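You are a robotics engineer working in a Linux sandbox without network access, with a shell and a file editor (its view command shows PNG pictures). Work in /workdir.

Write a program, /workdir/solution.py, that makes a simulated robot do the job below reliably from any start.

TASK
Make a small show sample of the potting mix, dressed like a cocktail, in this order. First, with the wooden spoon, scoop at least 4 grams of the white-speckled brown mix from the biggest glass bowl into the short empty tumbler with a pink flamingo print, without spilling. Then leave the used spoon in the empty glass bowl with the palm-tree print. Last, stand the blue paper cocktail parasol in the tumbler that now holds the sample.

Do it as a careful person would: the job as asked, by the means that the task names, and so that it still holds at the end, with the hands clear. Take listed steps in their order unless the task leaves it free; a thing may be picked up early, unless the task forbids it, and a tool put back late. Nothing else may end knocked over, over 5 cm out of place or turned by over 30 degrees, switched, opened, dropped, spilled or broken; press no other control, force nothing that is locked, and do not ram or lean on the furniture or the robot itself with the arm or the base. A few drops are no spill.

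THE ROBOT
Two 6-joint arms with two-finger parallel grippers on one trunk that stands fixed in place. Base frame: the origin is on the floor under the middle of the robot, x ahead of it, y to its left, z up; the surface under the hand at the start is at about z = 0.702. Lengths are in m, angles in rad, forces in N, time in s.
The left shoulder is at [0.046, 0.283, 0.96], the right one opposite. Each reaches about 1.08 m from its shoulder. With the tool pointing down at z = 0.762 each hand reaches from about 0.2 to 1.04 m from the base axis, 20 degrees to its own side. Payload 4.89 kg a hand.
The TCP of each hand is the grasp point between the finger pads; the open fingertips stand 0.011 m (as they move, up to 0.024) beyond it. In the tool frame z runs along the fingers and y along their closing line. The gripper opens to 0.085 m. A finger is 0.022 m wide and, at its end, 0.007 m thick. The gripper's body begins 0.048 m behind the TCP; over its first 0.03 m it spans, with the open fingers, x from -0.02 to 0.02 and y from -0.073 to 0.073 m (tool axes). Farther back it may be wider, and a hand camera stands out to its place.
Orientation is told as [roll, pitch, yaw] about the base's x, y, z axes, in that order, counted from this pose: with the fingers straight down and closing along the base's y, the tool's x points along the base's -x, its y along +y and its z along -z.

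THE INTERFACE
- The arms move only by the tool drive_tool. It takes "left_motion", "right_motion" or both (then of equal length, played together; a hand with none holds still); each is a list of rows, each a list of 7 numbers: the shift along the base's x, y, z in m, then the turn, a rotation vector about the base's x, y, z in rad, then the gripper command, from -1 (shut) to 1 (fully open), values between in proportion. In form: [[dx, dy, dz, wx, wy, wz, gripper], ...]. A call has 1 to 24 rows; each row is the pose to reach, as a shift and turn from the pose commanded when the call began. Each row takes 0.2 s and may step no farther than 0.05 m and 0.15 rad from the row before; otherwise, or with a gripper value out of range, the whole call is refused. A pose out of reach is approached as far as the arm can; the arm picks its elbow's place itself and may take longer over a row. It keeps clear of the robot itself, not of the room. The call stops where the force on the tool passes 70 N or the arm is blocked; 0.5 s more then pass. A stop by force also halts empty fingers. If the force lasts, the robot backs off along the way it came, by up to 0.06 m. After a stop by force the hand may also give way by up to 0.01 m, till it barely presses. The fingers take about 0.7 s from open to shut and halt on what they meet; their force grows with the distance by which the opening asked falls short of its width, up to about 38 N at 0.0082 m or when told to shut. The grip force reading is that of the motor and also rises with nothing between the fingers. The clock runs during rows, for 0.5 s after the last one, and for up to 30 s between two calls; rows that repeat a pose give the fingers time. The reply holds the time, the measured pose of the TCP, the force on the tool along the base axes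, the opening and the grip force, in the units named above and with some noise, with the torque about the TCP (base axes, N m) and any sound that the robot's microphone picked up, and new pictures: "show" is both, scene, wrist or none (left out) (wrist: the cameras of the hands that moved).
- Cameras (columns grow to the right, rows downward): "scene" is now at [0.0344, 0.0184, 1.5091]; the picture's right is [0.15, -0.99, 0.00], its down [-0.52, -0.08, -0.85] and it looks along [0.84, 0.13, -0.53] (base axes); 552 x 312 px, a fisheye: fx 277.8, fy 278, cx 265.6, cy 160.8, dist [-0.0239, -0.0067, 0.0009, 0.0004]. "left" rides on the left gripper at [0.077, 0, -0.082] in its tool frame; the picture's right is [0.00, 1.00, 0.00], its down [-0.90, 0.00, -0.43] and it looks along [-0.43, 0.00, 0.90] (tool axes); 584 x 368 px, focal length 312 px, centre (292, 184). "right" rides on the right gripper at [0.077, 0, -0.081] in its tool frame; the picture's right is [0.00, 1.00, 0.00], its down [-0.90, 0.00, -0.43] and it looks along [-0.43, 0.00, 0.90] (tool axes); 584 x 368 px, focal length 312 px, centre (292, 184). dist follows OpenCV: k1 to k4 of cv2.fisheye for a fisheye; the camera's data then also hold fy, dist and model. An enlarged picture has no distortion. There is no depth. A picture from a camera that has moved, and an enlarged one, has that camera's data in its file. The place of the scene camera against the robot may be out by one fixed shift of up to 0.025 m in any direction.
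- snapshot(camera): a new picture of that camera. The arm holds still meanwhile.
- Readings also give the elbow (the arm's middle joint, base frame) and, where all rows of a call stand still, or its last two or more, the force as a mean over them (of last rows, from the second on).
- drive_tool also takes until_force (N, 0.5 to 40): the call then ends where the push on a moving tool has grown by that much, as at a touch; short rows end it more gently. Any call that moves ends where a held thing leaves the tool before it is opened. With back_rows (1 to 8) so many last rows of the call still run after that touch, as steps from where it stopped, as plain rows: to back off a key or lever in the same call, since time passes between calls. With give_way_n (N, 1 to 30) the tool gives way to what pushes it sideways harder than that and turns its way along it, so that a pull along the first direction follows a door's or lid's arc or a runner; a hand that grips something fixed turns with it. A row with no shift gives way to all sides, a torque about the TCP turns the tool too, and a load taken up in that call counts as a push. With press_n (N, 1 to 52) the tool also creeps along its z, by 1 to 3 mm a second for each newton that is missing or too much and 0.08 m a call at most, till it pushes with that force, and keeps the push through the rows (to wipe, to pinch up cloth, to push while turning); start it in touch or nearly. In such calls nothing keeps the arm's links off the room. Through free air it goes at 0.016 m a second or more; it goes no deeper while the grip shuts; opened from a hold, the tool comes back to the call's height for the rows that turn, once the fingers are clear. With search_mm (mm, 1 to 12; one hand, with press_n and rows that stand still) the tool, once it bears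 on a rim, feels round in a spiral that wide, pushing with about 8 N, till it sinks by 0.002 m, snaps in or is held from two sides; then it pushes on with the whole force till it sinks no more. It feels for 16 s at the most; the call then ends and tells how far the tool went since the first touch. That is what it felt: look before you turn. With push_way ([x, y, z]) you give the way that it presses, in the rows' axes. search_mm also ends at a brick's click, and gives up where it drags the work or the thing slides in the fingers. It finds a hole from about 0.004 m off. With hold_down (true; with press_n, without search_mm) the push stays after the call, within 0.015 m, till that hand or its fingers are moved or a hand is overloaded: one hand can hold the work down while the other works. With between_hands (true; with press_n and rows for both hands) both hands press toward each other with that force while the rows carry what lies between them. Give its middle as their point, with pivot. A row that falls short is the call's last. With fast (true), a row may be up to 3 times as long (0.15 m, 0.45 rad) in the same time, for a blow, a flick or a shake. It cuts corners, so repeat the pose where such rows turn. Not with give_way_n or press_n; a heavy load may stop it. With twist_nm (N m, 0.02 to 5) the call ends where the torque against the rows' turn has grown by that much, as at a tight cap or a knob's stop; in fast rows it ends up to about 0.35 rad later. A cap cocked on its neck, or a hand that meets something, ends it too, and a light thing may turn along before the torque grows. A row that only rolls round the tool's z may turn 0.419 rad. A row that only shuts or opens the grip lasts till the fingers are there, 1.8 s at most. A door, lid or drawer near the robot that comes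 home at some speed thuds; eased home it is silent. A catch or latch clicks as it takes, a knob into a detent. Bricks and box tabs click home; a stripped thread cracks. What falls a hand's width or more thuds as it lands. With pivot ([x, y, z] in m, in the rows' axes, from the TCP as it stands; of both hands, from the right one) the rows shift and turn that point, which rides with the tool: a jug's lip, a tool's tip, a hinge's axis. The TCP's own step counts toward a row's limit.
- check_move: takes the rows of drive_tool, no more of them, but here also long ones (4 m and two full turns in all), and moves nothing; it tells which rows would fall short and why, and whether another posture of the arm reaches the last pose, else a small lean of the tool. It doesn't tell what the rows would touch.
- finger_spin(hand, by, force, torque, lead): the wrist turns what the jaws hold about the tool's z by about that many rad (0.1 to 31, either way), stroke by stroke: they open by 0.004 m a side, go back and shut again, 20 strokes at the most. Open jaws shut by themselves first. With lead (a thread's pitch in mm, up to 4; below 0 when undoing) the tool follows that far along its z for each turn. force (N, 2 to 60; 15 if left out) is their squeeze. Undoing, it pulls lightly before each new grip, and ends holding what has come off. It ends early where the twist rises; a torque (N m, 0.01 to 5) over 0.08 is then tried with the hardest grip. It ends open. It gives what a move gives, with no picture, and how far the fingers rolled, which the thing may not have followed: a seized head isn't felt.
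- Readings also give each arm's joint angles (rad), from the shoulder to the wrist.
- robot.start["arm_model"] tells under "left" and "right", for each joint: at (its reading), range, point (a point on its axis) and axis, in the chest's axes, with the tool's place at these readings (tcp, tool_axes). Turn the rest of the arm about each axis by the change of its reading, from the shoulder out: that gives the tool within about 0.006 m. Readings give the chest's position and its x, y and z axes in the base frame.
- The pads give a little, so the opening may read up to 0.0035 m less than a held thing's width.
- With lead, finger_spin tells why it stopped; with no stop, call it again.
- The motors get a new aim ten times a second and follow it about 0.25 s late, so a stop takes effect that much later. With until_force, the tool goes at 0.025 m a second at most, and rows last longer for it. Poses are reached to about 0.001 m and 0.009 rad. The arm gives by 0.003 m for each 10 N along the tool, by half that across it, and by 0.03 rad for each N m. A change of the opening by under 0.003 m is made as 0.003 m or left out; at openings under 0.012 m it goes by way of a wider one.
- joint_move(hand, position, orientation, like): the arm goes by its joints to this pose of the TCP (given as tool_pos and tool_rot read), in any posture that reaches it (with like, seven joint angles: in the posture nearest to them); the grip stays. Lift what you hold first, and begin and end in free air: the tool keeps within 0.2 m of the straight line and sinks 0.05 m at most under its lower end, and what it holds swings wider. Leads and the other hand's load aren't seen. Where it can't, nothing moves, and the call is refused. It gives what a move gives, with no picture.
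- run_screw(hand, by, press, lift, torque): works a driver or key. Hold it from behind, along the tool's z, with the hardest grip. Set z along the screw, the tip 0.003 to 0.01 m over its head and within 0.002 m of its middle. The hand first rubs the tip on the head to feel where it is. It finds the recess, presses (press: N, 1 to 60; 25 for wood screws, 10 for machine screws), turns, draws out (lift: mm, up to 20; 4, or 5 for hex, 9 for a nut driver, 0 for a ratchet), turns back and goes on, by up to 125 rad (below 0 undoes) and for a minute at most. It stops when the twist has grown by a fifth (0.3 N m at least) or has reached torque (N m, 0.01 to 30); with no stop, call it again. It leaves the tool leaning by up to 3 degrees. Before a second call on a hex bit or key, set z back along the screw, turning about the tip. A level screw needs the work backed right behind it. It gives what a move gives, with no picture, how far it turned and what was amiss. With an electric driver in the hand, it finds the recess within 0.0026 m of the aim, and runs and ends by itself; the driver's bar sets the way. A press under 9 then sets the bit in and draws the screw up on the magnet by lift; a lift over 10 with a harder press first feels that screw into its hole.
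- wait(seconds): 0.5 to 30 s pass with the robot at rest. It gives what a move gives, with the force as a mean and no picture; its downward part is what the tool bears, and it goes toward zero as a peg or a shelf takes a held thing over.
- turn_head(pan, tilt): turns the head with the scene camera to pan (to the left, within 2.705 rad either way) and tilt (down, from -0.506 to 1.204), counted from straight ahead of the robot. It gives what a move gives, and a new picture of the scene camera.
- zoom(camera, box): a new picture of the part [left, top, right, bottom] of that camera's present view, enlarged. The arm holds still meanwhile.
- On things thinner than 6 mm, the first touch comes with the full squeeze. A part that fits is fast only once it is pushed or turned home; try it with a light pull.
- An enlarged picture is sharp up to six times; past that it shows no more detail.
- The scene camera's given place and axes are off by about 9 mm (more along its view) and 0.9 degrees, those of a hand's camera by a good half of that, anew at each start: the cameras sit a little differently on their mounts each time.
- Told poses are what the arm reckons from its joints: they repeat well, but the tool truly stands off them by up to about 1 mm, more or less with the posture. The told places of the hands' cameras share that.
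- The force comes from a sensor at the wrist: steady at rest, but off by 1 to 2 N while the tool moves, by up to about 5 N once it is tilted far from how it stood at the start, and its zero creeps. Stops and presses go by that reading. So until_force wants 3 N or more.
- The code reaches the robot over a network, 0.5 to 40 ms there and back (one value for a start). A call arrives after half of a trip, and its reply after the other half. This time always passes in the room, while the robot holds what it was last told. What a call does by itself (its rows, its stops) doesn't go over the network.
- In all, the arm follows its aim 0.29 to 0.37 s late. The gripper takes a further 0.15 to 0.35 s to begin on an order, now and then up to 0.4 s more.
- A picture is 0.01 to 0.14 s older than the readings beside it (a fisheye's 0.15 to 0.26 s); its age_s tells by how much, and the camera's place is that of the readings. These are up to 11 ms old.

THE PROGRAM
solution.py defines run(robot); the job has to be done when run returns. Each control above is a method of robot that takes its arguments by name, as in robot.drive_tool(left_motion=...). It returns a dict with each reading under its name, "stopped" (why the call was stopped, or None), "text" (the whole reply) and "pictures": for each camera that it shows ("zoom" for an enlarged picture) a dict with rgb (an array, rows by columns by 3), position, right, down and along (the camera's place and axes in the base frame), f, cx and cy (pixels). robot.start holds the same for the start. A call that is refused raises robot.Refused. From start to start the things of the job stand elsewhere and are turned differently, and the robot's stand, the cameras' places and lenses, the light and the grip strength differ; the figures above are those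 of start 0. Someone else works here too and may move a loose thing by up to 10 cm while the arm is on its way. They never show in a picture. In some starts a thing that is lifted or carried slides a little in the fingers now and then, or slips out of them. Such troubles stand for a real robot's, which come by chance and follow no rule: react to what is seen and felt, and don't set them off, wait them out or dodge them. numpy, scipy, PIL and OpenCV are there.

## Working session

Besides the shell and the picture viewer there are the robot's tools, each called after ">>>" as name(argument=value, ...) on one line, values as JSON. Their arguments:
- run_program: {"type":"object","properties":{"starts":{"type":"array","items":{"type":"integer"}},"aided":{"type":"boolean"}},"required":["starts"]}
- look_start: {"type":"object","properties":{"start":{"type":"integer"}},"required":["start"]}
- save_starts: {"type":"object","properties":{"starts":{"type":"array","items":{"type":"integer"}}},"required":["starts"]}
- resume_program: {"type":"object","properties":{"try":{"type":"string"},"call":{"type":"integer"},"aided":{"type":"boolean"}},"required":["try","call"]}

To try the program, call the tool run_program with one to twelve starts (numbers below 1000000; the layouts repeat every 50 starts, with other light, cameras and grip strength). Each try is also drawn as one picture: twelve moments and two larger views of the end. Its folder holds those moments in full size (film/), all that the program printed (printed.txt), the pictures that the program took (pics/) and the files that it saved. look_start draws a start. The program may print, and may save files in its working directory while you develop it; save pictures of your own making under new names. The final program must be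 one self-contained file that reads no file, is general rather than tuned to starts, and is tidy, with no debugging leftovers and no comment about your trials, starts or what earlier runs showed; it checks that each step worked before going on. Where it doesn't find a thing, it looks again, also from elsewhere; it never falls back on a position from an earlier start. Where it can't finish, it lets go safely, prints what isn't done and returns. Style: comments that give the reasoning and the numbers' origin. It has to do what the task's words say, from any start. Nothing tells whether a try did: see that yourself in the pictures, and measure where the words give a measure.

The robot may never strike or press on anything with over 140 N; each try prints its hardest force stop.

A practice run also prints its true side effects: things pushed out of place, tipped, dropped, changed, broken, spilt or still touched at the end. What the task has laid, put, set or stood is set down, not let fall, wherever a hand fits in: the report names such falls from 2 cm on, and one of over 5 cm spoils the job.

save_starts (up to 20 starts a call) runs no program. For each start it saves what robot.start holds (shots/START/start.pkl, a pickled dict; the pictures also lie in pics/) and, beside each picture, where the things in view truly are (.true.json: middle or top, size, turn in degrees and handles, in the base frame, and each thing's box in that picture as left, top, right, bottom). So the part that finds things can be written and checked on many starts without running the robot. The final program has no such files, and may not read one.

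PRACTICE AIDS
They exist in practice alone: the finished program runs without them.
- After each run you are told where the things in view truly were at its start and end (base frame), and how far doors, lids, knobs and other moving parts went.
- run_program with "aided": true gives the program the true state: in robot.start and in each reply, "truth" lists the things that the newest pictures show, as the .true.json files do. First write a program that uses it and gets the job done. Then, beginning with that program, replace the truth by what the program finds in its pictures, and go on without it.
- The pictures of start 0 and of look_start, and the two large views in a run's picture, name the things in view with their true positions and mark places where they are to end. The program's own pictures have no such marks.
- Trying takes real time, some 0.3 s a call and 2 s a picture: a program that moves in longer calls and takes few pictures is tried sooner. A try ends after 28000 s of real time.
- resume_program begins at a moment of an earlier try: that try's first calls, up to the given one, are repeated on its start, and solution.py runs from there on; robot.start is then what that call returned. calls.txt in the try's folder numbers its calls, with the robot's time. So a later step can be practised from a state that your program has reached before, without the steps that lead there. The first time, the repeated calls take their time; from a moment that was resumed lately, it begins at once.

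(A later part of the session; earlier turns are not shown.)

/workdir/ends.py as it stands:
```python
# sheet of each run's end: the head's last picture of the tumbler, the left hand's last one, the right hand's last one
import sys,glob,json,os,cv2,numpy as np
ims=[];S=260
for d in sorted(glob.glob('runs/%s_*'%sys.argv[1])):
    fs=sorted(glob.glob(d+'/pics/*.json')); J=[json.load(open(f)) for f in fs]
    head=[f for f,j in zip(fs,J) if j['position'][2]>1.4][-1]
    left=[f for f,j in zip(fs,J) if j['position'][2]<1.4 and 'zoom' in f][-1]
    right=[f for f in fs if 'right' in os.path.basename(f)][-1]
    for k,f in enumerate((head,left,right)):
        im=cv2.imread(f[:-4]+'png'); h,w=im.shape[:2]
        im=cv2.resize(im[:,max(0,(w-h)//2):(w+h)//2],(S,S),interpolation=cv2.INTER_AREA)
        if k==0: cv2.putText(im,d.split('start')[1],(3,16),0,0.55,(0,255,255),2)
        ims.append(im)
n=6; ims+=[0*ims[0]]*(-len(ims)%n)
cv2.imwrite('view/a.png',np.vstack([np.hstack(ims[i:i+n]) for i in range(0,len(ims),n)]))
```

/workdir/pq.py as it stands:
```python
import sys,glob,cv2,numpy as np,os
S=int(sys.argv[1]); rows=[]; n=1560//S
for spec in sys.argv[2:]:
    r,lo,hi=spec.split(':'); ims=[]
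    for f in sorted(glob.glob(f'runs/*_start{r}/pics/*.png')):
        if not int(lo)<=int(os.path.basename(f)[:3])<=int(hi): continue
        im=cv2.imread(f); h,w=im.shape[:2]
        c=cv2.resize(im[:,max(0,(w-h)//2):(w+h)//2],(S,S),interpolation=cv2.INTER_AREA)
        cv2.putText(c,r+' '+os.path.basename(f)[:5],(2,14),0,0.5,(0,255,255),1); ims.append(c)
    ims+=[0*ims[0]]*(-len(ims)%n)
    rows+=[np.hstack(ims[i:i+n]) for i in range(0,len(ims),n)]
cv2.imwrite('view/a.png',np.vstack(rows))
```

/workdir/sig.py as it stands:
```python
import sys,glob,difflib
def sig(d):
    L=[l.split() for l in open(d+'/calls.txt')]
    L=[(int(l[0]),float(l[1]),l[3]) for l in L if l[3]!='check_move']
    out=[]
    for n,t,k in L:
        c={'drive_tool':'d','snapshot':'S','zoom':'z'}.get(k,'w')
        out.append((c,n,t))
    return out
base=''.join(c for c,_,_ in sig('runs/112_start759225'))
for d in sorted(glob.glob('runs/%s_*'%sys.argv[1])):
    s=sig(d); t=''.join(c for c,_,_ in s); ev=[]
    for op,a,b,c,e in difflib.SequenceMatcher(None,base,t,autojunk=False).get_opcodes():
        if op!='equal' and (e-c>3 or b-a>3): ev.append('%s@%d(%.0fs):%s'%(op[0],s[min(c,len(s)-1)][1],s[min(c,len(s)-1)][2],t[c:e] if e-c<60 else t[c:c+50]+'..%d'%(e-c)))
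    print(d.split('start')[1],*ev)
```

>>> run_program(starts=[642395,132427,487701,835364,150302,469442,444367,746185,194086,726730,584232,243616], aided=false)

```text
start 642395: the program ran to its end; ended at 261 s after 322 calls; force stops 0; side effects: none; picture: runs/120_start642395/film.png
truly, at the start (base frame, m): wooden spoon middle [0.468, -0.045, 0.71], turned -106.0 degrees; big palm-print bowl middle [0.9, -0.006, 0.758], turned -90.0 degrees; flamingo tumbler middle [0.329, 0.011, 0.745], turned 3.0 degrees; medium palm-print bowl middle [0.675, -0.075, 0.742], turned -85.0 degrees; paper cocktail parasol middle [0.921, 0.219, 0.83], turned -85.0 degrees; small flamingo bowl middle [0.71, 0.295, 0.738], turned -35.0 degrees; flour scoop middle [0.565, 0.23, 0.723], turned -86.0 degrees; small palm-print bowl middle [0.725, 0.125, 0.738], turned -70.0 degrees; plain glass tumbler middle [0.615, 0.425, 0.745], turned -20.0 degrees; small nursery pot middle [0.595, -0.32, 0.744], turned -90.0 degrees; potted climbing plant middle [0.79, -0.27, 0.815], turned -90.0 degrees; palm-print tumbler middle [0.74, 0.435, 0.745], turned 0.0 degrees; tall flamingo glass middle [0.929, 0.22, 0.782], turned -90.0 degrees; potted tradescantia middle [0.909, 0.358, 0.863], turned -90.0 degrees
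truly, at the end (base frame, m): wooden spoon middle [0.603, -0.107, 0.789], turned 23.0 degrees; big palm-print bowl middle [0.9, -0.006, 0.758], turned -90.0 degrees; flamingo tumbler middle [0.329, 0.011, 0.745], turned 3.0 degrees; medium palm-print bowl middle [0.675, -0.075, 0.742], turned -85.0 degrees; paper cocktail parasol middle [0.308, -0.002, 0.76], turned -85.0 degrees; plain glass tumbler middle [0.615, 0.425, 0.745], turned -20.0 degrees; small nursery pot middle [0.595, -0.32, 0.744], turned -90.0 degrees; kitchen scale tare button middle [0.549, -0.58, 0.721], slid to -0.0 (shut 0.0, open 0.002)
truly, parts that move: kitchen scale tare button slides from 0 (shut) to 2 (open) mm: -0 at the start, -0 to -0 on the way, -0 at the end; left table drawer slides from 0 (shut) to 300 (open) mm: 0 at the start, 0 to 0 on the way, 0 at the end; right table drawer slides from 0 (shut) to 300 (open) mm: 0 at the start, 0 to 0 on the way, 0 at the end; pull-out reading board slides from 0 (shut) to 150 (open) mm: 150 at the start, 150 to 150 on the way, 150 at the end
Done.

start 132427: the program ran to its end; ended at 289 s after 416 calls; force stops 0; side effects: none; picture: runs/120_start132427/film.png
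truly, at the start (base frame, m): wooden spoon middle [0.595, -0.115, 0.71], turned 88.0 degrees; big palm-print bowl middle [1.013, -0.02, 0.758], turned -95.0 degrees; flamingo tumbler middle [0.488, 0.017, 0.745], turned 149.0 degrees; medium palm-print bowl middle [0.725, -0.125, 0.742], turned -85.0 degrees; paper cocktail parasol middle [0.971, 0.169, 0.83], turned -85.0 degrees; small nursery pot middle [0.645, -0.37, 0.744], turned -90.0 degrees; potted climbing plant middle [0.84, -0.32, 0.815], turned -90.0 degrees; flour scoop middle [0.615, 0.18, 0.723], turned -86.0 degrees; small flamingo bowl middle [0.76, 0.245, 0.738], turned -35.0 degrees; plain glass tumbler middle [0.665, 0.375, 0.745], turned -20.0 degrees; small palm-print bowl middle [0.775, 0.075, 0.738], turned -70.0 degrees; kitchen scale middle [0.685, -0.575, 0.711], turned -90.0 degrees
truly, at the end (base frame, m): wooden spoon middle [0.651, -0.148, 0.789], turned 18.0 degrees; big palm-print bowl middle [1.013, -0.02, 0.758], turned -95.0 degrees; flamingo tumbler middle [0.488, 0.017, 0.745], turned 149.0 degrees; medium palm-print bowl middle [0.725, -0.125, 0.742], turned -85.0 degrees; paper cocktail parasol middle [0.465, 0.007, 0.759], turned -85.0 degrees
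truly, parts that move: left table drawer slides from 0 (shut) to 300 (open) mm: 0 at the start, 0 to 0 on the way, 0 at the end; right table drawer slides from 0 (shut) to 300 (open) mm: 0 at the start, 0 to 0 on the way, 0 at the end
Done.

start 487701: the program ran to its end; ended at 254 s after 315 calls; force stops 0; side effects: none; picture: runs/120_start487701/film.png
truly, at the start (base frame, m): wooden spoon middle [0.545, -0.115, 0.71], turned 88.0 degrees; big palm-print bowl middle [0.9, -0.056, 0.758], turned -90.0 degrees; flamingo tumbler middle [0.391, 0.049, 0.745], turned -131.0 degrees; medium palm-print bowl middle [0.675, -0.125, 0.742], turned -85.0 degrees; paper cocktail parasol middle [0.921, 0.169, 0.83], turned -85.0 degrees; small nursery pot middle [0.595, -0.37, 0.744], turned -90.0 degrees; potted climbing plant middle [0.79, -0.32, 0.815], turned -90.0 degrees; plain glass tumbler middle [0.615, 0.375, 0.745], turned -20.0 degrees; small flamingo bowl middle [0.71, 0.245, 0.738], turned -35.0 degrees; palm-print tumbler middle [0.74, 0.385, 0.745], turned 0.0 degrees; flour scoop middle [0.565, 0.18, 0.723], turned -86.0 degrees; kitchen scale middle [0.635, -0.575, 0.711], turned -90.0 degrees; small palm-print bowl middle [0.725, 0.075, 0.738], turned -70.0 degrees; flamingo stirrer middle [0.938, 0.179, 0.808], turned -89.0 degrees; kitchen scale tare button middle [0.549, -0.63, 0.721], slid to -0.0 (shut 0.0, open 0.002); potted tradescantia middle [0.909, 0.308, 0.863], turned -90.0 degrees
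truly, at the end (base frame, m): wooden spoon middle [0.602, -0.152, 0.789], turned 19.0 degrees; big palm-print bowl middle [0.9, -0.056, 0.758], turned -90.0 degrees; flamingo tumbler middle [0.391, 0.049, 0.745], turned -131.0 degrees; medium palm-print bowl middle [0.675, -0.125, 0.742], turned -85.0 degrees; paper cocktail parasol middle [0.368, 0.037, 0.76], turned -86.0 degrees; small nursery pot middle [0.595, -0.37, 0.744], turned -90.0 degrees; plain glass tumbler middle [0.615, 0.375, 0.745], turned -20.0 degrees
truly, parts that move: kitchen scale tare button slides from 0 (shut) to 2 (open) mm: -0 at the start, -0 to -0 on the way, -0 at the end; left table drawer slides from 0 (shut) to 300 (open) mm: 0 at the start, 0 to 0 on the way, 0 at the end; right table drawer slides from 0 (shut) to 300 (open) mm: 0 at the start, 0 to 0 on the way, 0 at the end; pull-out reading board slides from 0 (shut) to 150 (open) mm: 150 at the start, 150 to 150 on the way, 150 at the end
Done.

start 835364: the program ran to its end; ended at 252 s after 315 calls; force stops 0; side effects: none; picture: runs/120_start835364/film.png
truly, at the start (base frame, m): wooden spoon middle [0.545, -0.165, 0.71], turned 88.0 degrees; big palm-print bowl middle [0.9, -0.106, 0.758], turned -90.0 degrees; flamingo tumbler middle [0.406, -0.078, 0.745], turned -76.0 degrees; medium palm-print bowl middle [0.675, -0.175, 0.742], turned -85.0 degrees; paper cocktail parasol middle [0.921, 0.119, 0.83], turned -85.0 degrees; potted climbing plant middle [0.79, -0.37, 0.815], turned -90.0 degrees; small nursery pot middle [0.595, -0.42, 0.744], turned -90.0 degrees; flour scoop middle [0.565, 0.13, 0.723], turned -86.0 degrees; plain glass tumbler middle [0.615, 0.325, 0.745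], turned -20.0 degrees; small flamingo bowl middle [0.71, 0.195, 0.738], turned -35.0 degrees; kitchen scale middle [0.635, -0.625, 0.711], turned -90.0 degrees; small palm-print bowl middle [0.725, 0.025, 0.738], turned -70.0 degrees; palm-print tumbler middle [0.74, 0.335, 0.745], turned 0.0 degrees; flamingo tumbler middle [0.979, -0.26, 0.745], turned -90.0 degrees; sponge middle [0.825, -0.71, 0.718]
truly, at the end (base frame, m): wooden spoon middle [0.599, -0.195, 0.789], turned 14.0 degrees; big palm-print bowl middle [0.9, -0.106, 0.758], turned -90.0 degrees; flamingo tumbler middle [0.406, -0.078, 0.745], turned -76.0 degrees; medium palm-print bowl middle [0.675, -0.175, 0.742], turned -85.0 degrees; paper cocktail parasol middle [0.385, -0.092, 0.76], turned -87.0 degrees; small nursery pot middle [0.595, -0.42, 0.744], turned -90.0 degrees
truly, parts that move: left table drawer slides from 0 (shut) to 300 (open) mm: 0 at the start, 0 to 0 on the way, 0 at the end; pull-out reading board slides from 0 (shut) to 150 (open) mm: 150 at the start, 150 to 150 on the way, 150 at the end
Done.

start 150302: the program ran to its end; ended at 278 s after 352 calls; force stops 0; side effects: none; picture: runs/120_start150302/film.png
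truly, at the start (base frame, m): wooden spoon middle [0.595, -0.165, 0.71], turned 88.0 degrees; big palm-print bowl middle [0.95, -0.106, 0.758], turned -90.0 degrees; flamingo tumbler middle [0.448, 0.01, 0.745], turned -57.0 degrees; medium palm-print bowl middle [0.725, -0.175, 0.742], turned -85.0 degrees; paper cocktail parasol middle [0.971, 0.119, 0.83], turned -85.0 degrees; small nursery pot middle [0.645, -0.42, 0.744], turned -90.0 degrees; flour scoop middle [0.615, 0.13, 0.723], turned -86.0 degrees; potted climbing plant middle [0.84, -0.37, 0.815], turned -90.0 degrees; small flamingo bowl middle [0.76, 0.195, 0.738], turned -35.0 degrees; plain glass tumbler middle [0.665, 0.325, 0.745], turned -20.0 degrees; small palm-print bowl middle [0.775, 0.025, 0.738], turned -70.0 degrees
truly, at the end (base frame, m): wooden spoon middle [0.65, -0.196, 0.789], turned 14.0 degrees; big palm-print bowl middle [0.95, -0.106, 0.758], turned -90.0 degrees; flamingo tumbler middle [0.448, 0.01, 0.745], turned -57.0 degrees; medium palm-print bowl middle [0.725, -0.175, 0.742], turned -85.0 degrees; paper cocktail parasol middle [0.425, -0.004, 0.76], turned -85.0 degrees
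truly, parts that move: left table drawer slides from 0 (shut) to 300 (open) mm: 0 at the start, 0 to 0 on the way, 0 at the end; right table drawer slides from 0 (shut) to 300 (open) mm: 0 at the start, 0 to 0 on the way, 0 at the end
Done.

start 469442: the program ran to its end; ended at 277 s after 348 calls; force stops 0; side effects: none; picture: runs/120_start469442/film.png
truly, at the start (base frame, m): wooden spoon middle [0.495, -0.115, 0.71], turned 88.0 degrees; big palm-print bowl middle [0.85, -0.056, 0.758], turned -90.0 degrees; flamingo tumbler middle [0.306, 0.047, 0.745], turned -77.0 degrees; medium palm-print bowl middle [0.625, -0.125, 0.742], turned -85.0 degrees; paper cocktail parasol middle [0.871, 0.169, 0.83], turned -85.0 degrees; potted climbing plant middle [0.74, -0.32, 0.815], turned -90.0 degrees; flour scoop middle [0.515, 0.18, 0.723], turned -86.0 degrees; small flamingo bowl middle [0.66, 0.245, 0.738], turned -35.0 degrees; small palm-print bowl middle [0.675, 0.075, 0.738], turned -70.0 degrees; plain glass tumbler middle [0.565, 0.375, 0.745], turned -20.0 degrees; small nursery pot middle [0.545, -0.37, 0.744], turned -90.0 degrees; palm-print tumbler middle [0.69, 0.385, 0.745], turned 0.0 degrees; flamingo tumbler middle [0.929, -0.21, 0.745], turned -90.0 degrees; tall flamingo glass middle [0.879, 0.17, 0.782], turned -90.0 degrees; potted tradescantia middle [0.859, 0.309, 0.863], turned -90.0 degrees
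truly, at the end (base frame, m): wooden spoon middle [0.553, -0.152, 0.788], turned 20.0 degrees; big palm-print bowl middle [0.85, -0.056, 0.758], turned -90.0 degrees; flamingo tumbler middle [0.306, 0.047, 0.745], turned -77.0 degrees; medium palm-print bowl middle [0.625, -0.125, 0.742], turned -85.0 degrees; paper cocktail parasol middle [0.285, 0.033, 0.76], turned -85.0 degrees; small nursery pot middle [0.545, -0.37, 0.744], turned -90.0 degrees; plain glass tumbler middle [0.565, 0.375, 0.745], turned -20.0 degrees; kitchen scale tare button middle [0.499, -0.63, 0.721], slid to -0.0 (shut 0.0, open 0.002)
truly, parts that move: kitchen scale tare button slides from 0 (shut) to 2 (open) mm: -0 at the start, -0 to -0 on the way, -0 at the end; left table drawer slides from 0 (shut) to 300 (open) mm: 0 at the start, 0 to 0 on the way, 0 at the end; right table drawer slides from 0 (shut) to 300 (open) mm: 0 at the start, 0 to 0 on the way, 0 at the end
Done.

start 444367: the program ran to its end; ended at 291 s after 356 calls; force stops 0; side effects: none; picture: runs/120_start444367/film.png
truly, at the start (base frame, m): wooden spoon middle [0.545, -0.165, 0.71], turned 88.0 degrees; big palm-print bowl middle [0.9, -0.106, 0.758], turned -90.0 degrees; flamingo tumbler middle [0.442, -0.047, 0.745], turned -22.0 degrees; medium palm-print bowl middle [0.675, -0.175, 0.742], turned -85.0 degrees; paper cocktail parasol middle [0.921, 0.119, 0.83], turned -85.0 degrees; small flamingo bowl middle [0.71, 0.195, 0.738], turned -35.0 degrees; flour scoop middle [0.565, 0.13, 0.723], turned -86.0 degrees; small palm-print bowl middle [0.725, 0.025, 0.738], turned -70.0 degrees; plain glass tumbler middle [0.615, 0.325, 0.745], turned -20.0 degrees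; palm-print tumbler middle [0.74, 0.335, 0.745], turned 0.0 degrees; small nursery pot middle [0.595, -0.42, 0.744], turned -90.0 degrees; tall flamingo glass middle [0.929, 0.12, 0.782], turned -90.0 degrees; potted tradescantia middle [0.909, 0.258, 0.863], turned -90.0 degrees; potted climbing plant middle [0.79, -0.37, 0.815], turned -90.0 degrees
truly, at the end (base frame, m): wooden spoon middle [0.646, -0.237, 0.789], turned 10.0 degrees; big palm-print bowl middle [0.9, -0.106, 0.758], turned -90.0 degrees; flamingo tumbler middle [0.442, -0.047, 0.745], turned -22.0 degrees; medium palm-print bowl middle [0.722, -0.222, 0.742], turned -85.0 degrees; paper cocktail parasol middle [0.426, -0.061, 0.758], turned -89.0 degrees; small nursery pot middle [0.595, -0.42, 0.744], turned -90.0 degrees
truly, parts that move: left table drawer slides from 0 (shut) to 300 (open) mm: 0 at the start, 0 to 0 on the way, 0 at the end; right table drawer slides from 0 (shut) to 300 (open) mm: 0 at the start, 0 to 0 on the way, 0 at the end; pull-out reading board slides from 0 (shut) to 150 (open) mm: 150 at the start, 150 to 150 on the way, 150 at the end
Done.

start 746185: the program ran to its end; ended at 249 s after 320 calls; force stops 0; side effects: none; picture: runs/120_start746185/film.png
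truly, at the start (base frame, m): wooden spoon middle [0.595, -0.115, 0.71], turned 88.0 degrees; big palm-print bowl middle [0.95, -0.056, 0.758], turned -90.0 degrees; flamingo tumbler middle [0.476, -0.036, 0.745], turned -1.0 degrees; medium palm-print bowl middle [0.725, -0.125, 0.742], turned -85.0 degrees; paper cocktail parasol middle [0.971, 0.169, 0.83], turned -85.0 degrees; flour scoop middle [0.615, 0.18, 0.723], turned -86.0 degrees; small flamingo bowl middle [0.76, 0.245, 0.738], turned -35.0 degrees; plain glass tumbler middle [0.665, 0.375, 0.745], turned -20.0 degrees; small nursery pot middle [0.645, -0.37, 0.744], turned -90.0 degrees; small palm-print bowl middle [0.775, 0.075, 0.738], turned -70.0 degrees; potted climbing plant middle [0.84, -0.32, 0.815], turned -90.0 degrees; palm-print tumbler middle [0.79, 0.385, 0.745], turned 0.0 degrees; potted tradescantia middle [0.959, 0.308, 0.863], turned -90.0 degrees; tall flamingo glass middle [0.979, 0.17, 0.782], turned -90.0 degrees; left table drawer middle [0.505, 0.057, 0.597], slid to 0.0 (shut 0.0, open 0.3)
truly, at the end (base frame, m): wooden spoon middle [0.651, -0.15, 0.789], turned 18.0 degrees; big palm-print bowl middle [0.95, -0.056, 0.758], turned -90.0 degrees; flamingo tumbler middle [0.476, -0.036, 0.745], turned -1.0 degrees; medium palm-print bowl middle [0.725, -0.125, 0.742], turned -85.0 degrees; paper cocktail parasol middle [0.455, -0.049, 0.76], turned -83.0 degrees
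truly, parts that move: left table drawer slides from 0 (shut) to 300 (open) mm: 0 at the start, 0 to 0 on the way, 0 at the end; right table drawer slides from 0 (shut) to 300 (open) mm: 0 at the start, 0 to 0 on the way, 0 at the end; pull-out reading board slides from 0 (shut) to 150 (open) mm: 150 at the start, 150 to 150 on the way, 150 at the end
Done.

start 194086: the program ran to its end; ended at 252 s after 315 calls; force stops 0; side effects: none; picture: runs/120_start194086/film.png
truly, at the start (base frame, m): wooden spoon middle [0.495, -0.115, 0.71], turned 88.0 degrees; big palm-print bowl middle [0.85, -0.056, 0.758], turned -90.0 degrees; flamingo tumbler middle [0.358, 0.035, 0.745], turned -160.0 degrees; medium palm-print bowl middle [0.625, -0.125, 0.742], turned -85.0 degrees; paper cocktail parasol middle [0.871, 0.169, 0.83], turned -85.0 degrees; flour scoop middle [0.515, 0.18, 0.723], turned -86.0 degrees; potted climbing plant middle [0.74, -0.32, 0.815], turned -90.0 degrees; small flamingo bowl middle [0.66, 0.245, 0.738], turned -35.0 degrees; plain glass tumbler middle [0.565, 0.375, 0.745], turned -20.0 degrees; small palm-print bowl middle [0.675, 0.075, 0.738], turned -70.0 degrees; small nursery pot middle [0.545, -0.37, 0.744], turned -90.0 degrees; palm-print tumbler middle [0.69, 0.385, 0.745], turned 0.0 degrees; spotted paper straw middle [0.892, 0.165, 0.825], turned -88.0 degrees
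truly, at the end (base frame, m): wooden spoon middle [0.552, -0.154, 0.789], turned 20.0 degrees; big palm-print bowl middle [0.85, -0.056, 0.758], turned -90.0 degrees; flamingo tumbler middle [0.358, 0.035, 0.745], turned -160.0 degrees; medium palm-print bowl middle [0.625, -0.125, 0.742], turned -85.0 degrees; paper cocktail parasol middle [0.336, 0.021, 0.76], turned -85.0 degrees; small nursery pot middle [0.545, -0.37, 0.744], turned -90.0 degrees; plain glass tumbler middle [0.565, 0.375, 0.745], turned -20.0 degrees; kitchen scale tare button middle [0.499, -0.63, 0.721], slid to -0.0 (shut 0.0, open 0.002)
truly, parts that move: kitchen scale tare button slides from 0 (shut) to 2 (open) mm: -0 at the start, -0 to -0 on the way, -0 at the end; left table drawer slides from 0 (shut) to 300 (open) mm: 0 at the start, 0 to 0 on the way, 0 at the end; right table drawer slides from 0 (shut) to 300 (open) mm: 0 at the start, 0 to 0 on the way, 0 at the end; pull-out reading board slides from 0 (shut) to 150 (open) mm: 150 at the start, 150 to 150 on the way, 150 at the end
Done.

start 726730: the program ran to its end; ended at 259 s after 315 calls; force stops 0; side effects: none; picture: runs/120_start726730/film.png
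truly, at the start (base frame, m): wooden spoon middle [0.528, -0.108, 0.71], turned 84.0 degrees; big palm-print bowl middle [0.9, -0.056, 0.758], turned -90.0 degrees; flamingo tumbler middle [0.364, -0.027, 0.745], turned -55.0 degrees; medium palm-print bowl middle [0.675, -0.125, 0.742], turned -85.0 degrees; paper cocktail parasol middle [0.921, 0.169, 0.83], turned -85.0 degrees; small flamingo bowl middle [0.71, 0.245, 0.738], turned -35.0 degrees; plain glass tumbler middle [0.615, 0.375, 0.745], turned -20.0 degrees; palm-print tumbler middle [0.74, 0.385, 0.745], turned 0.0 degrees; flour scoop middle [0.565, 0.18, 0.723], turned -86.0 degrees; flamingo stirrer middle [0.938, 0.179, 0.808], turned -89.0 degrees; small palm-print bowl middle [0.725, 0.075, 0.738], turned -70.0 degrees; potted tradescantia middle [0.909, 0.308, 0.863], turned -90.0 degrees; tall flamingo glass middle [0.929, 0.17, 0.782], turned -90.0 degrees; small nursery pot middle [0.595, -0.37, 0.744], turned -90.0 degrees; potted climbing plant middle [0.79, -0.32, 0.815], turned -90.0 degrees
truly, at the end (base frame, m): wooden spoon middle [0.601, -0.15, 0.789], turned 19.0 degrees; big palm-print bowl middle [0.9, -0.056, 0.758], turned -90.0 degrees; flamingo tumbler middle [0.364, -0.027, 0.745], turned -55.0 degrees; medium palm-print bowl middle [0.675, -0.125, 0.742], turned -85.0 degrees; paper cocktail parasol middle [0.342, -0.042, 0.76], turned -85.0 degrees; small nursery pot middle [0.595, -0.37, 0.744], turned -90.0 degrees; plain glass tumbler middle [0.615, 0.375, 0.745], turned -20.0 degrees
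truly, parts that move: kitchen scale tare button slides from 0 (shut) to 2 (open) mm: -0 at the start, -0 to -0 on the way, -0 at the end; left table drawer slides from 0 (shut) to 300 (open) mm: 0 at the start, 0 to 0 on the way, 0 at the end; right table drawer slides from 0 (shut) to 300 (open) mm: 0 at the start, 0 to 0 on the way, 0 at the end; pull-out reading board slides from 0 (shut) to 150 (open) mm: 150 at the start, 150 to 150 on the way, 150 at the end
Done.

start 584232: the program ran to its end; ended at 349 s after 398 calls; force stops 0; side effects: none; picture: runs/120_start584232/film.png
truly, at the start (base frame, m): wooden spoon middle [0.545, -0.115, 0.71], turned 88.0 degrees; big palm-print bowl middle [0.9, -0.056, 0.758], turned -90.0 degrees; flamingo tumbler middle [0.338, 0.028, 0.745], turned -104.0 degrees; medium palm-print bowl middle [0.675, -0.125, 0.742], turned -85.0 degrees; paper cocktail parasol middle [0.921, 0.169, 0.83], turned -85.0 degrees; plain glass tumbler middle [0.615, 0.375, 0.745], turned -20.0 degrees; small flamingo bowl middle [0.71, 0.245, 0.738], turned -35.0 degrees; small nursery pot middle [0.595, -0.37, 0.744], turned -90.0 degrees; potted climbing plant middle [0.79, -0.32, 0.815], turned -90.0 degrees; palm-print tumbler middle [0.74, 0.385, 0.745], turned 0.0 degrees; flour scoop middle [0.565, 0.18, 0.723], turned -86.0 degrees; small palm-print bowl middle [0.725, 0.075, 0.738], turned -70.0 degrees; potted tradescantia middle [0.909, 0.308, 0.863], turned -90.0 degrees; spotted paper straw middle [0.942, 0.165, 0.825], turned -88.0 degrees; tall flamingo glass middle [0.929, 0.17, 0.782], turned -90.0 degrees
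truly, at the end (base frame, m): wooden spoon middle [0.601, -0.151, 0.789], turned 19.0 degrees; big palm-print bowl middle [0.9, -0.056, 0.758], turned -90.0 degrees; flamingo tumbler middle [0.338, 0.028, 0.745], turned -104.0 degrees; medium palm-print bowl middle [0.675, -0.125, 0.742], turned -85.0 degrees; paper cocktail parasol middle [0.316, 0.017, 0.76], turned -86.0 degrees; small nursery pot middle [0.595, -0.37, 0.744], turned -90.0 degrees; plain glass tumbler middle [0.615, 0.375, 0.745], turned -20.0 degrees
truly, parts that move: kitchen scale tare button slides from 0 (shut) to 2 (open) mm: -0 at the start, -0 to -0 on the way, -0 at the end; left table drawer slides from 0 (shut) to 300 (open) mm: 0 at the start, 0 to 0 on the way, 0 at the end; right table drawer slides from 0 (shut) to 300 (open) mm: 0 at the start, 0 to 0 on the way, 0 at the end
Done.

start 243616: the program ran to its end; ended at 298 s after 371 calls; force stops 0; side effects: none; picture: runs/120_start243616/film.png
truly, at the start (base frame, m): wooden spoon middle [0.545, -0.115, 0.71], turned 88.0 degrees; big palm-print bowl middle [0.9, -0.056, 0.758], turned -90.0 degrees; flamingo tumbler middle [0.434, 0.053, 0.745], turned -92.0 degrees; medium palm-print bowl middle [0.675, -0.125, 0.742], turned -85.0 degrees; paper cocktail parasol middle [0.921, 0.169, 0.83], turned -85.0 degrees; small nursery pot middle [0.595, -0.37, 0.744], turned -90.0 degrees; potted climbing plant middle [0.79, -0.32, 0.815], turned -90.0 degrees; small flamingo bowl middle [0.71, 0.245, 0.738], turned -35.0 degrees; plain glass tumbler middle [0.615, 0.375, 0.745], turned -20.0 degrees; palm-print tumbler middle [0.74, 0.385, 0.745], turned 0.0 degrees; flour scoop middle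 [0.565, 0.18, 0.723], turned -86.0 degrees; flamingo stirrer middle [0.938, 0.179, 0.808], turned -89.0 degrees; small palm-print bowl middle [0.725, 0.075, 0.738], turned -70.0 degrees; spotted paper straw middle [0.942, 0.165, 0.825], turned -88.0 degrees; potted tradescantia middle [0.909, 0.308, 0.863], turned -90.0 degrees; tall flamingo glass middle [0.929, 0.17, 0.782], turned -90.0 degrees
truly, at the end (base frame, m): wooden spoon middle [0.601, -0.15, 0.789], turned 19.0 degrees; big palm-print bowl middle [0.9, -0.056, 0.758], turned -90.0 degrees; flamingo tumbler middle [0.434, 0.053, 0.745], turned -92.0 degrees; medium palm-print bowl middle [0.675, -0.125, 0.742], turned -85.0 degrees; paper cocktail parasol middle [0.413, 0.04, 0.76], turned -85.0 degrees; small nursery pot middle [0.595, -0.37, 0.744], turned -90.0 degrees; plain glass tumbler middle [0.615, 0.375, 0.745], turned -20.0 degrees
truly, parts that move: kitchen scale tare button slides from 0 (shut) to 2 (open) mm: -0 at the start, -0 to -0 on the way, -0 at the end; left table drawer slides from 0 (shut) to 300 (open) mm: 0 at the start, 0 to 0 on the way, 0 at the end; right table drawer slides from 0 (shut) to 300 (open) mm: 0 at the start, 0 to 0 on the way, 0 at the end; pull-out reading board slides from 0 (shut) to 150 (open) mm: 150 at the start, 150 to 150 on the way, 150 at the end
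Done.
```

```bash
cd /workdir && cmp solution.py final_v6.py && echo same && python3 gr.py 120; python3 ends.py 120; python3 sig.py 120
```

```text
same
runs/120_start132427 125_zoom.json 0.1 0.73
runs/120_start132427 298_zoom.json 16.3 0.72
runs/120_start150302 244_zoom.json 13.1 0.72
runs/120_start194086 209_zoom.json 15.1 0.74
runs/120_start243616 114_zoom.json 0.0 0.66
runs/120_start243616 270_zoom.json 13.9 0.65
runs/120_start444367 253_zoom.json 18.0 0.7
runs/120_start469442 245_zoom.json 11.8 0.68
runs/120_start487701 209_zoom.json 14.6 0.64
runs/120_start584232 209_zoom.json 10.8 0.72
runs/120_start584232 299_zoom.json 15.2 0.72
runs/120_start642395 211_zoom.json 15.8 0.73
runs/120_start726730 209_zoom.json 14.3 0.63
runs/120_start746185 207_zoom.json 15.4 0.73
runs/120_start835364 207_zoom.json 15.8 0.78
132427 i@107(61s):dddzzdzzdSdSddzdzdzdzdzddzddd
150302 i@58(35s):dSdSddzdzdzdzdzdd
194086
243616 i@95(63s):dddzzdzzdSdSddzdzdzdzdzddzddd
444367 i@58(35s):dSdSddzdzdddSdSddzd
469442 i@58(37s):dSdSddzdzdzdzdzdd
487701
584232 i@227(190s):zdzddddddzdzdddddzdzddddzzddSdSdzdzdzdzdzdzdd
642395
726730
746185
835364
```

View /workdir/view/g0.png

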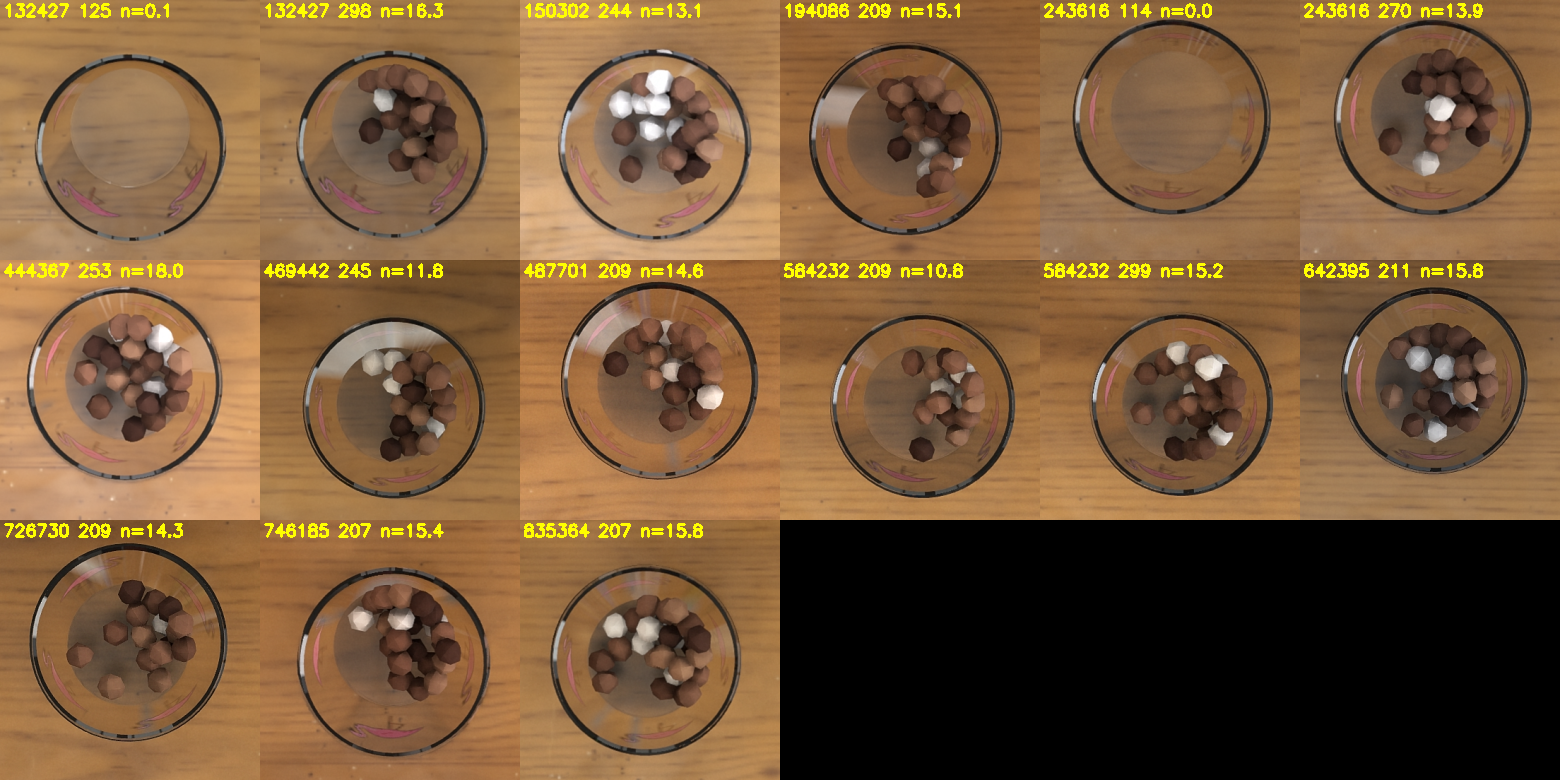

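View /workdir/view/a.png

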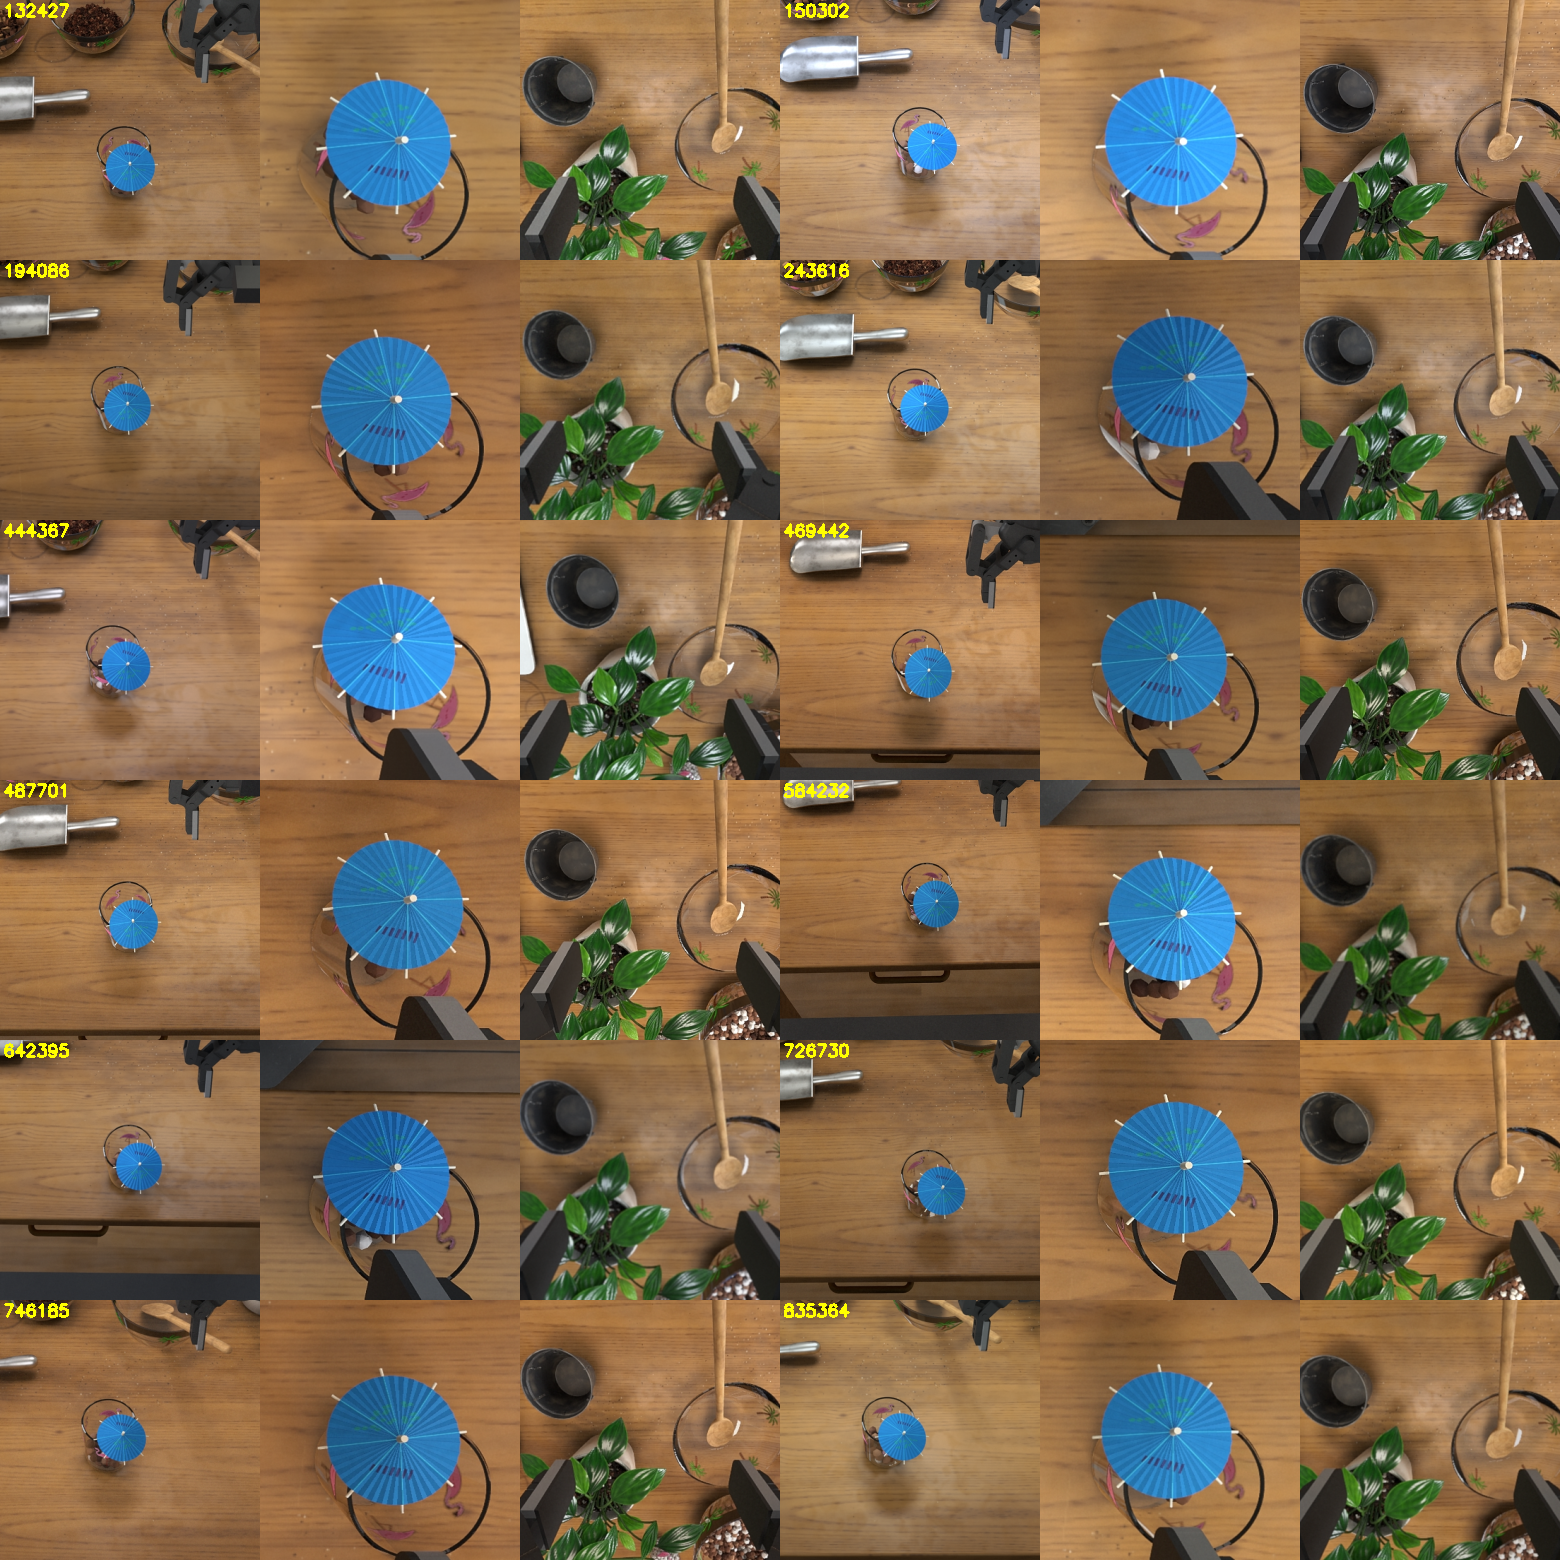

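```bash
cd /workdir && for s in 132427 243616; do echo "== $s"; cat runs/120_start$s/printed.txt | tail -5; sed -n '88,130p' runs/120_start$s/calls.txt | cut -c1-200; ls runs/120_start$s/pics | grep png | awk -F_ '$1+0>=85 && $1+0<=135' | tr '\n' ' '; echo; done; grep -n -i -B2 -A4 'GRAIN_G\|gram' solution.py | sed -n 1,90p
```

```text
== 132427
Done.
88 46.6 s zoom
89 46.8 s check_move
90 47.8 s drive_tool
91 47.8 s zoom
92 47.9 s check_move
93 48.9 s drive_tool
94 48.9 s zoom
95 49.0 s check_move
96 51.1 s drive_tool
97 51.2 s check_move
98 52.1 s drive_tool
99 52.2 s zoom
100 54.3 s drive_tool
101 54.3 s check_move
102 55.3 s drive_tool
103 55.3 s check_move
104 56.7 s drive_tool
105 56.7 s check_move
106 56.7 s check_move
107 60.7 s drive_tool
108 64.7 s drive_tool
109 64.7 s check_move
110 64.7 s check_move
111 64.7 s check_move
112 64.7 s check_move
113 68.7 s drive_tool
114 68.7 s zoom
115 68.8 s zoom
116 68.9 s check_move
117 68.9 s check_move
118 72.9 s drive_tool
119 72.9 s zoom
120 72.9 s zoom
121 74.1 s check_move
122 74.1 s check_move
123 74.1 s check_move
124 74.1 s check_move
125 77.5 s drive_tool
126 77.5 s snapshot
127 77.9 s check_move
128 77.9 s check_move
129 79.3 s drive_tool
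130 79.3 s snapshot
088_zoom.png 092_zoom.png 095_zoom.png 098_zoom.png 101_zoom.png 107_zoom.png 124_zoom.png 125_zoom.png 130_zoom.png 131_zoom.png 
== 243616
Done.
88 56.4 s drive_tool
89 56.4 s check_move
90 57.5 s drive_tool
91 57.5 s check_move
92 59.4 s drive_tool
93 59.4 s check_move
94 59.4 s check_move
95 63.3 s drive_tool
96 67.1 s drive_tool
97 67.1 s check_move
98 67.1 s check_move
99 67.2 s check_move
100 67.2 s check_move
101 70.8 s drive_tool
102 70.9 s zoom
103 71.0 s zoom
104 71.0 s check_move
105 71.1 s check_move
106 74.7 s drive_tool
107 74.7 s zoom
108 74.8 s zoom
109 76.5 s check_move
110 76.6 s check_move
111 76.6 s check_move
112 76.6 s check_move
113 79.9 s drive_tool
114 79.9 s snapshot
115 80.2 s check_move
116 80.3 s check_move
117 81.7 s drive_tool
118 81.7 s snapshot
119 82.1 s check_move
120 82.2 s check_move
121 82.2 s check_move
122 82.2 s check_move
123 86.3 s drive_tool
124 90.3 s drive_tool
125 90.3 s zoom
126 90.4 s check_move
127 91.5 s drive_tool
128 91.5 s zoom
129 91.6 s check_move
130 92.6 s drive_tool
087_zoom.png 090_zoom.png 096_zoom.png 113_zoom.png 114_zoom.png 119_zoom.png 120_zoom.png 127_right.png 131_right.png 
945-LIKELY, SURE = 0.25, 0.36
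946-
947:# A grain weighs a third of a gram or more, so 12 make the 4 g. The count of
948-# them errs low by about a fifth, which is the margin.
949-ENOUGH = 12
950-
951-# The working hold has the handle right across the pads and just clear of the
```

```bash
cd /workdir && python3 pq.py 300 132427:100:128 243616:88:116 && echo ok
```

```text
ok
```

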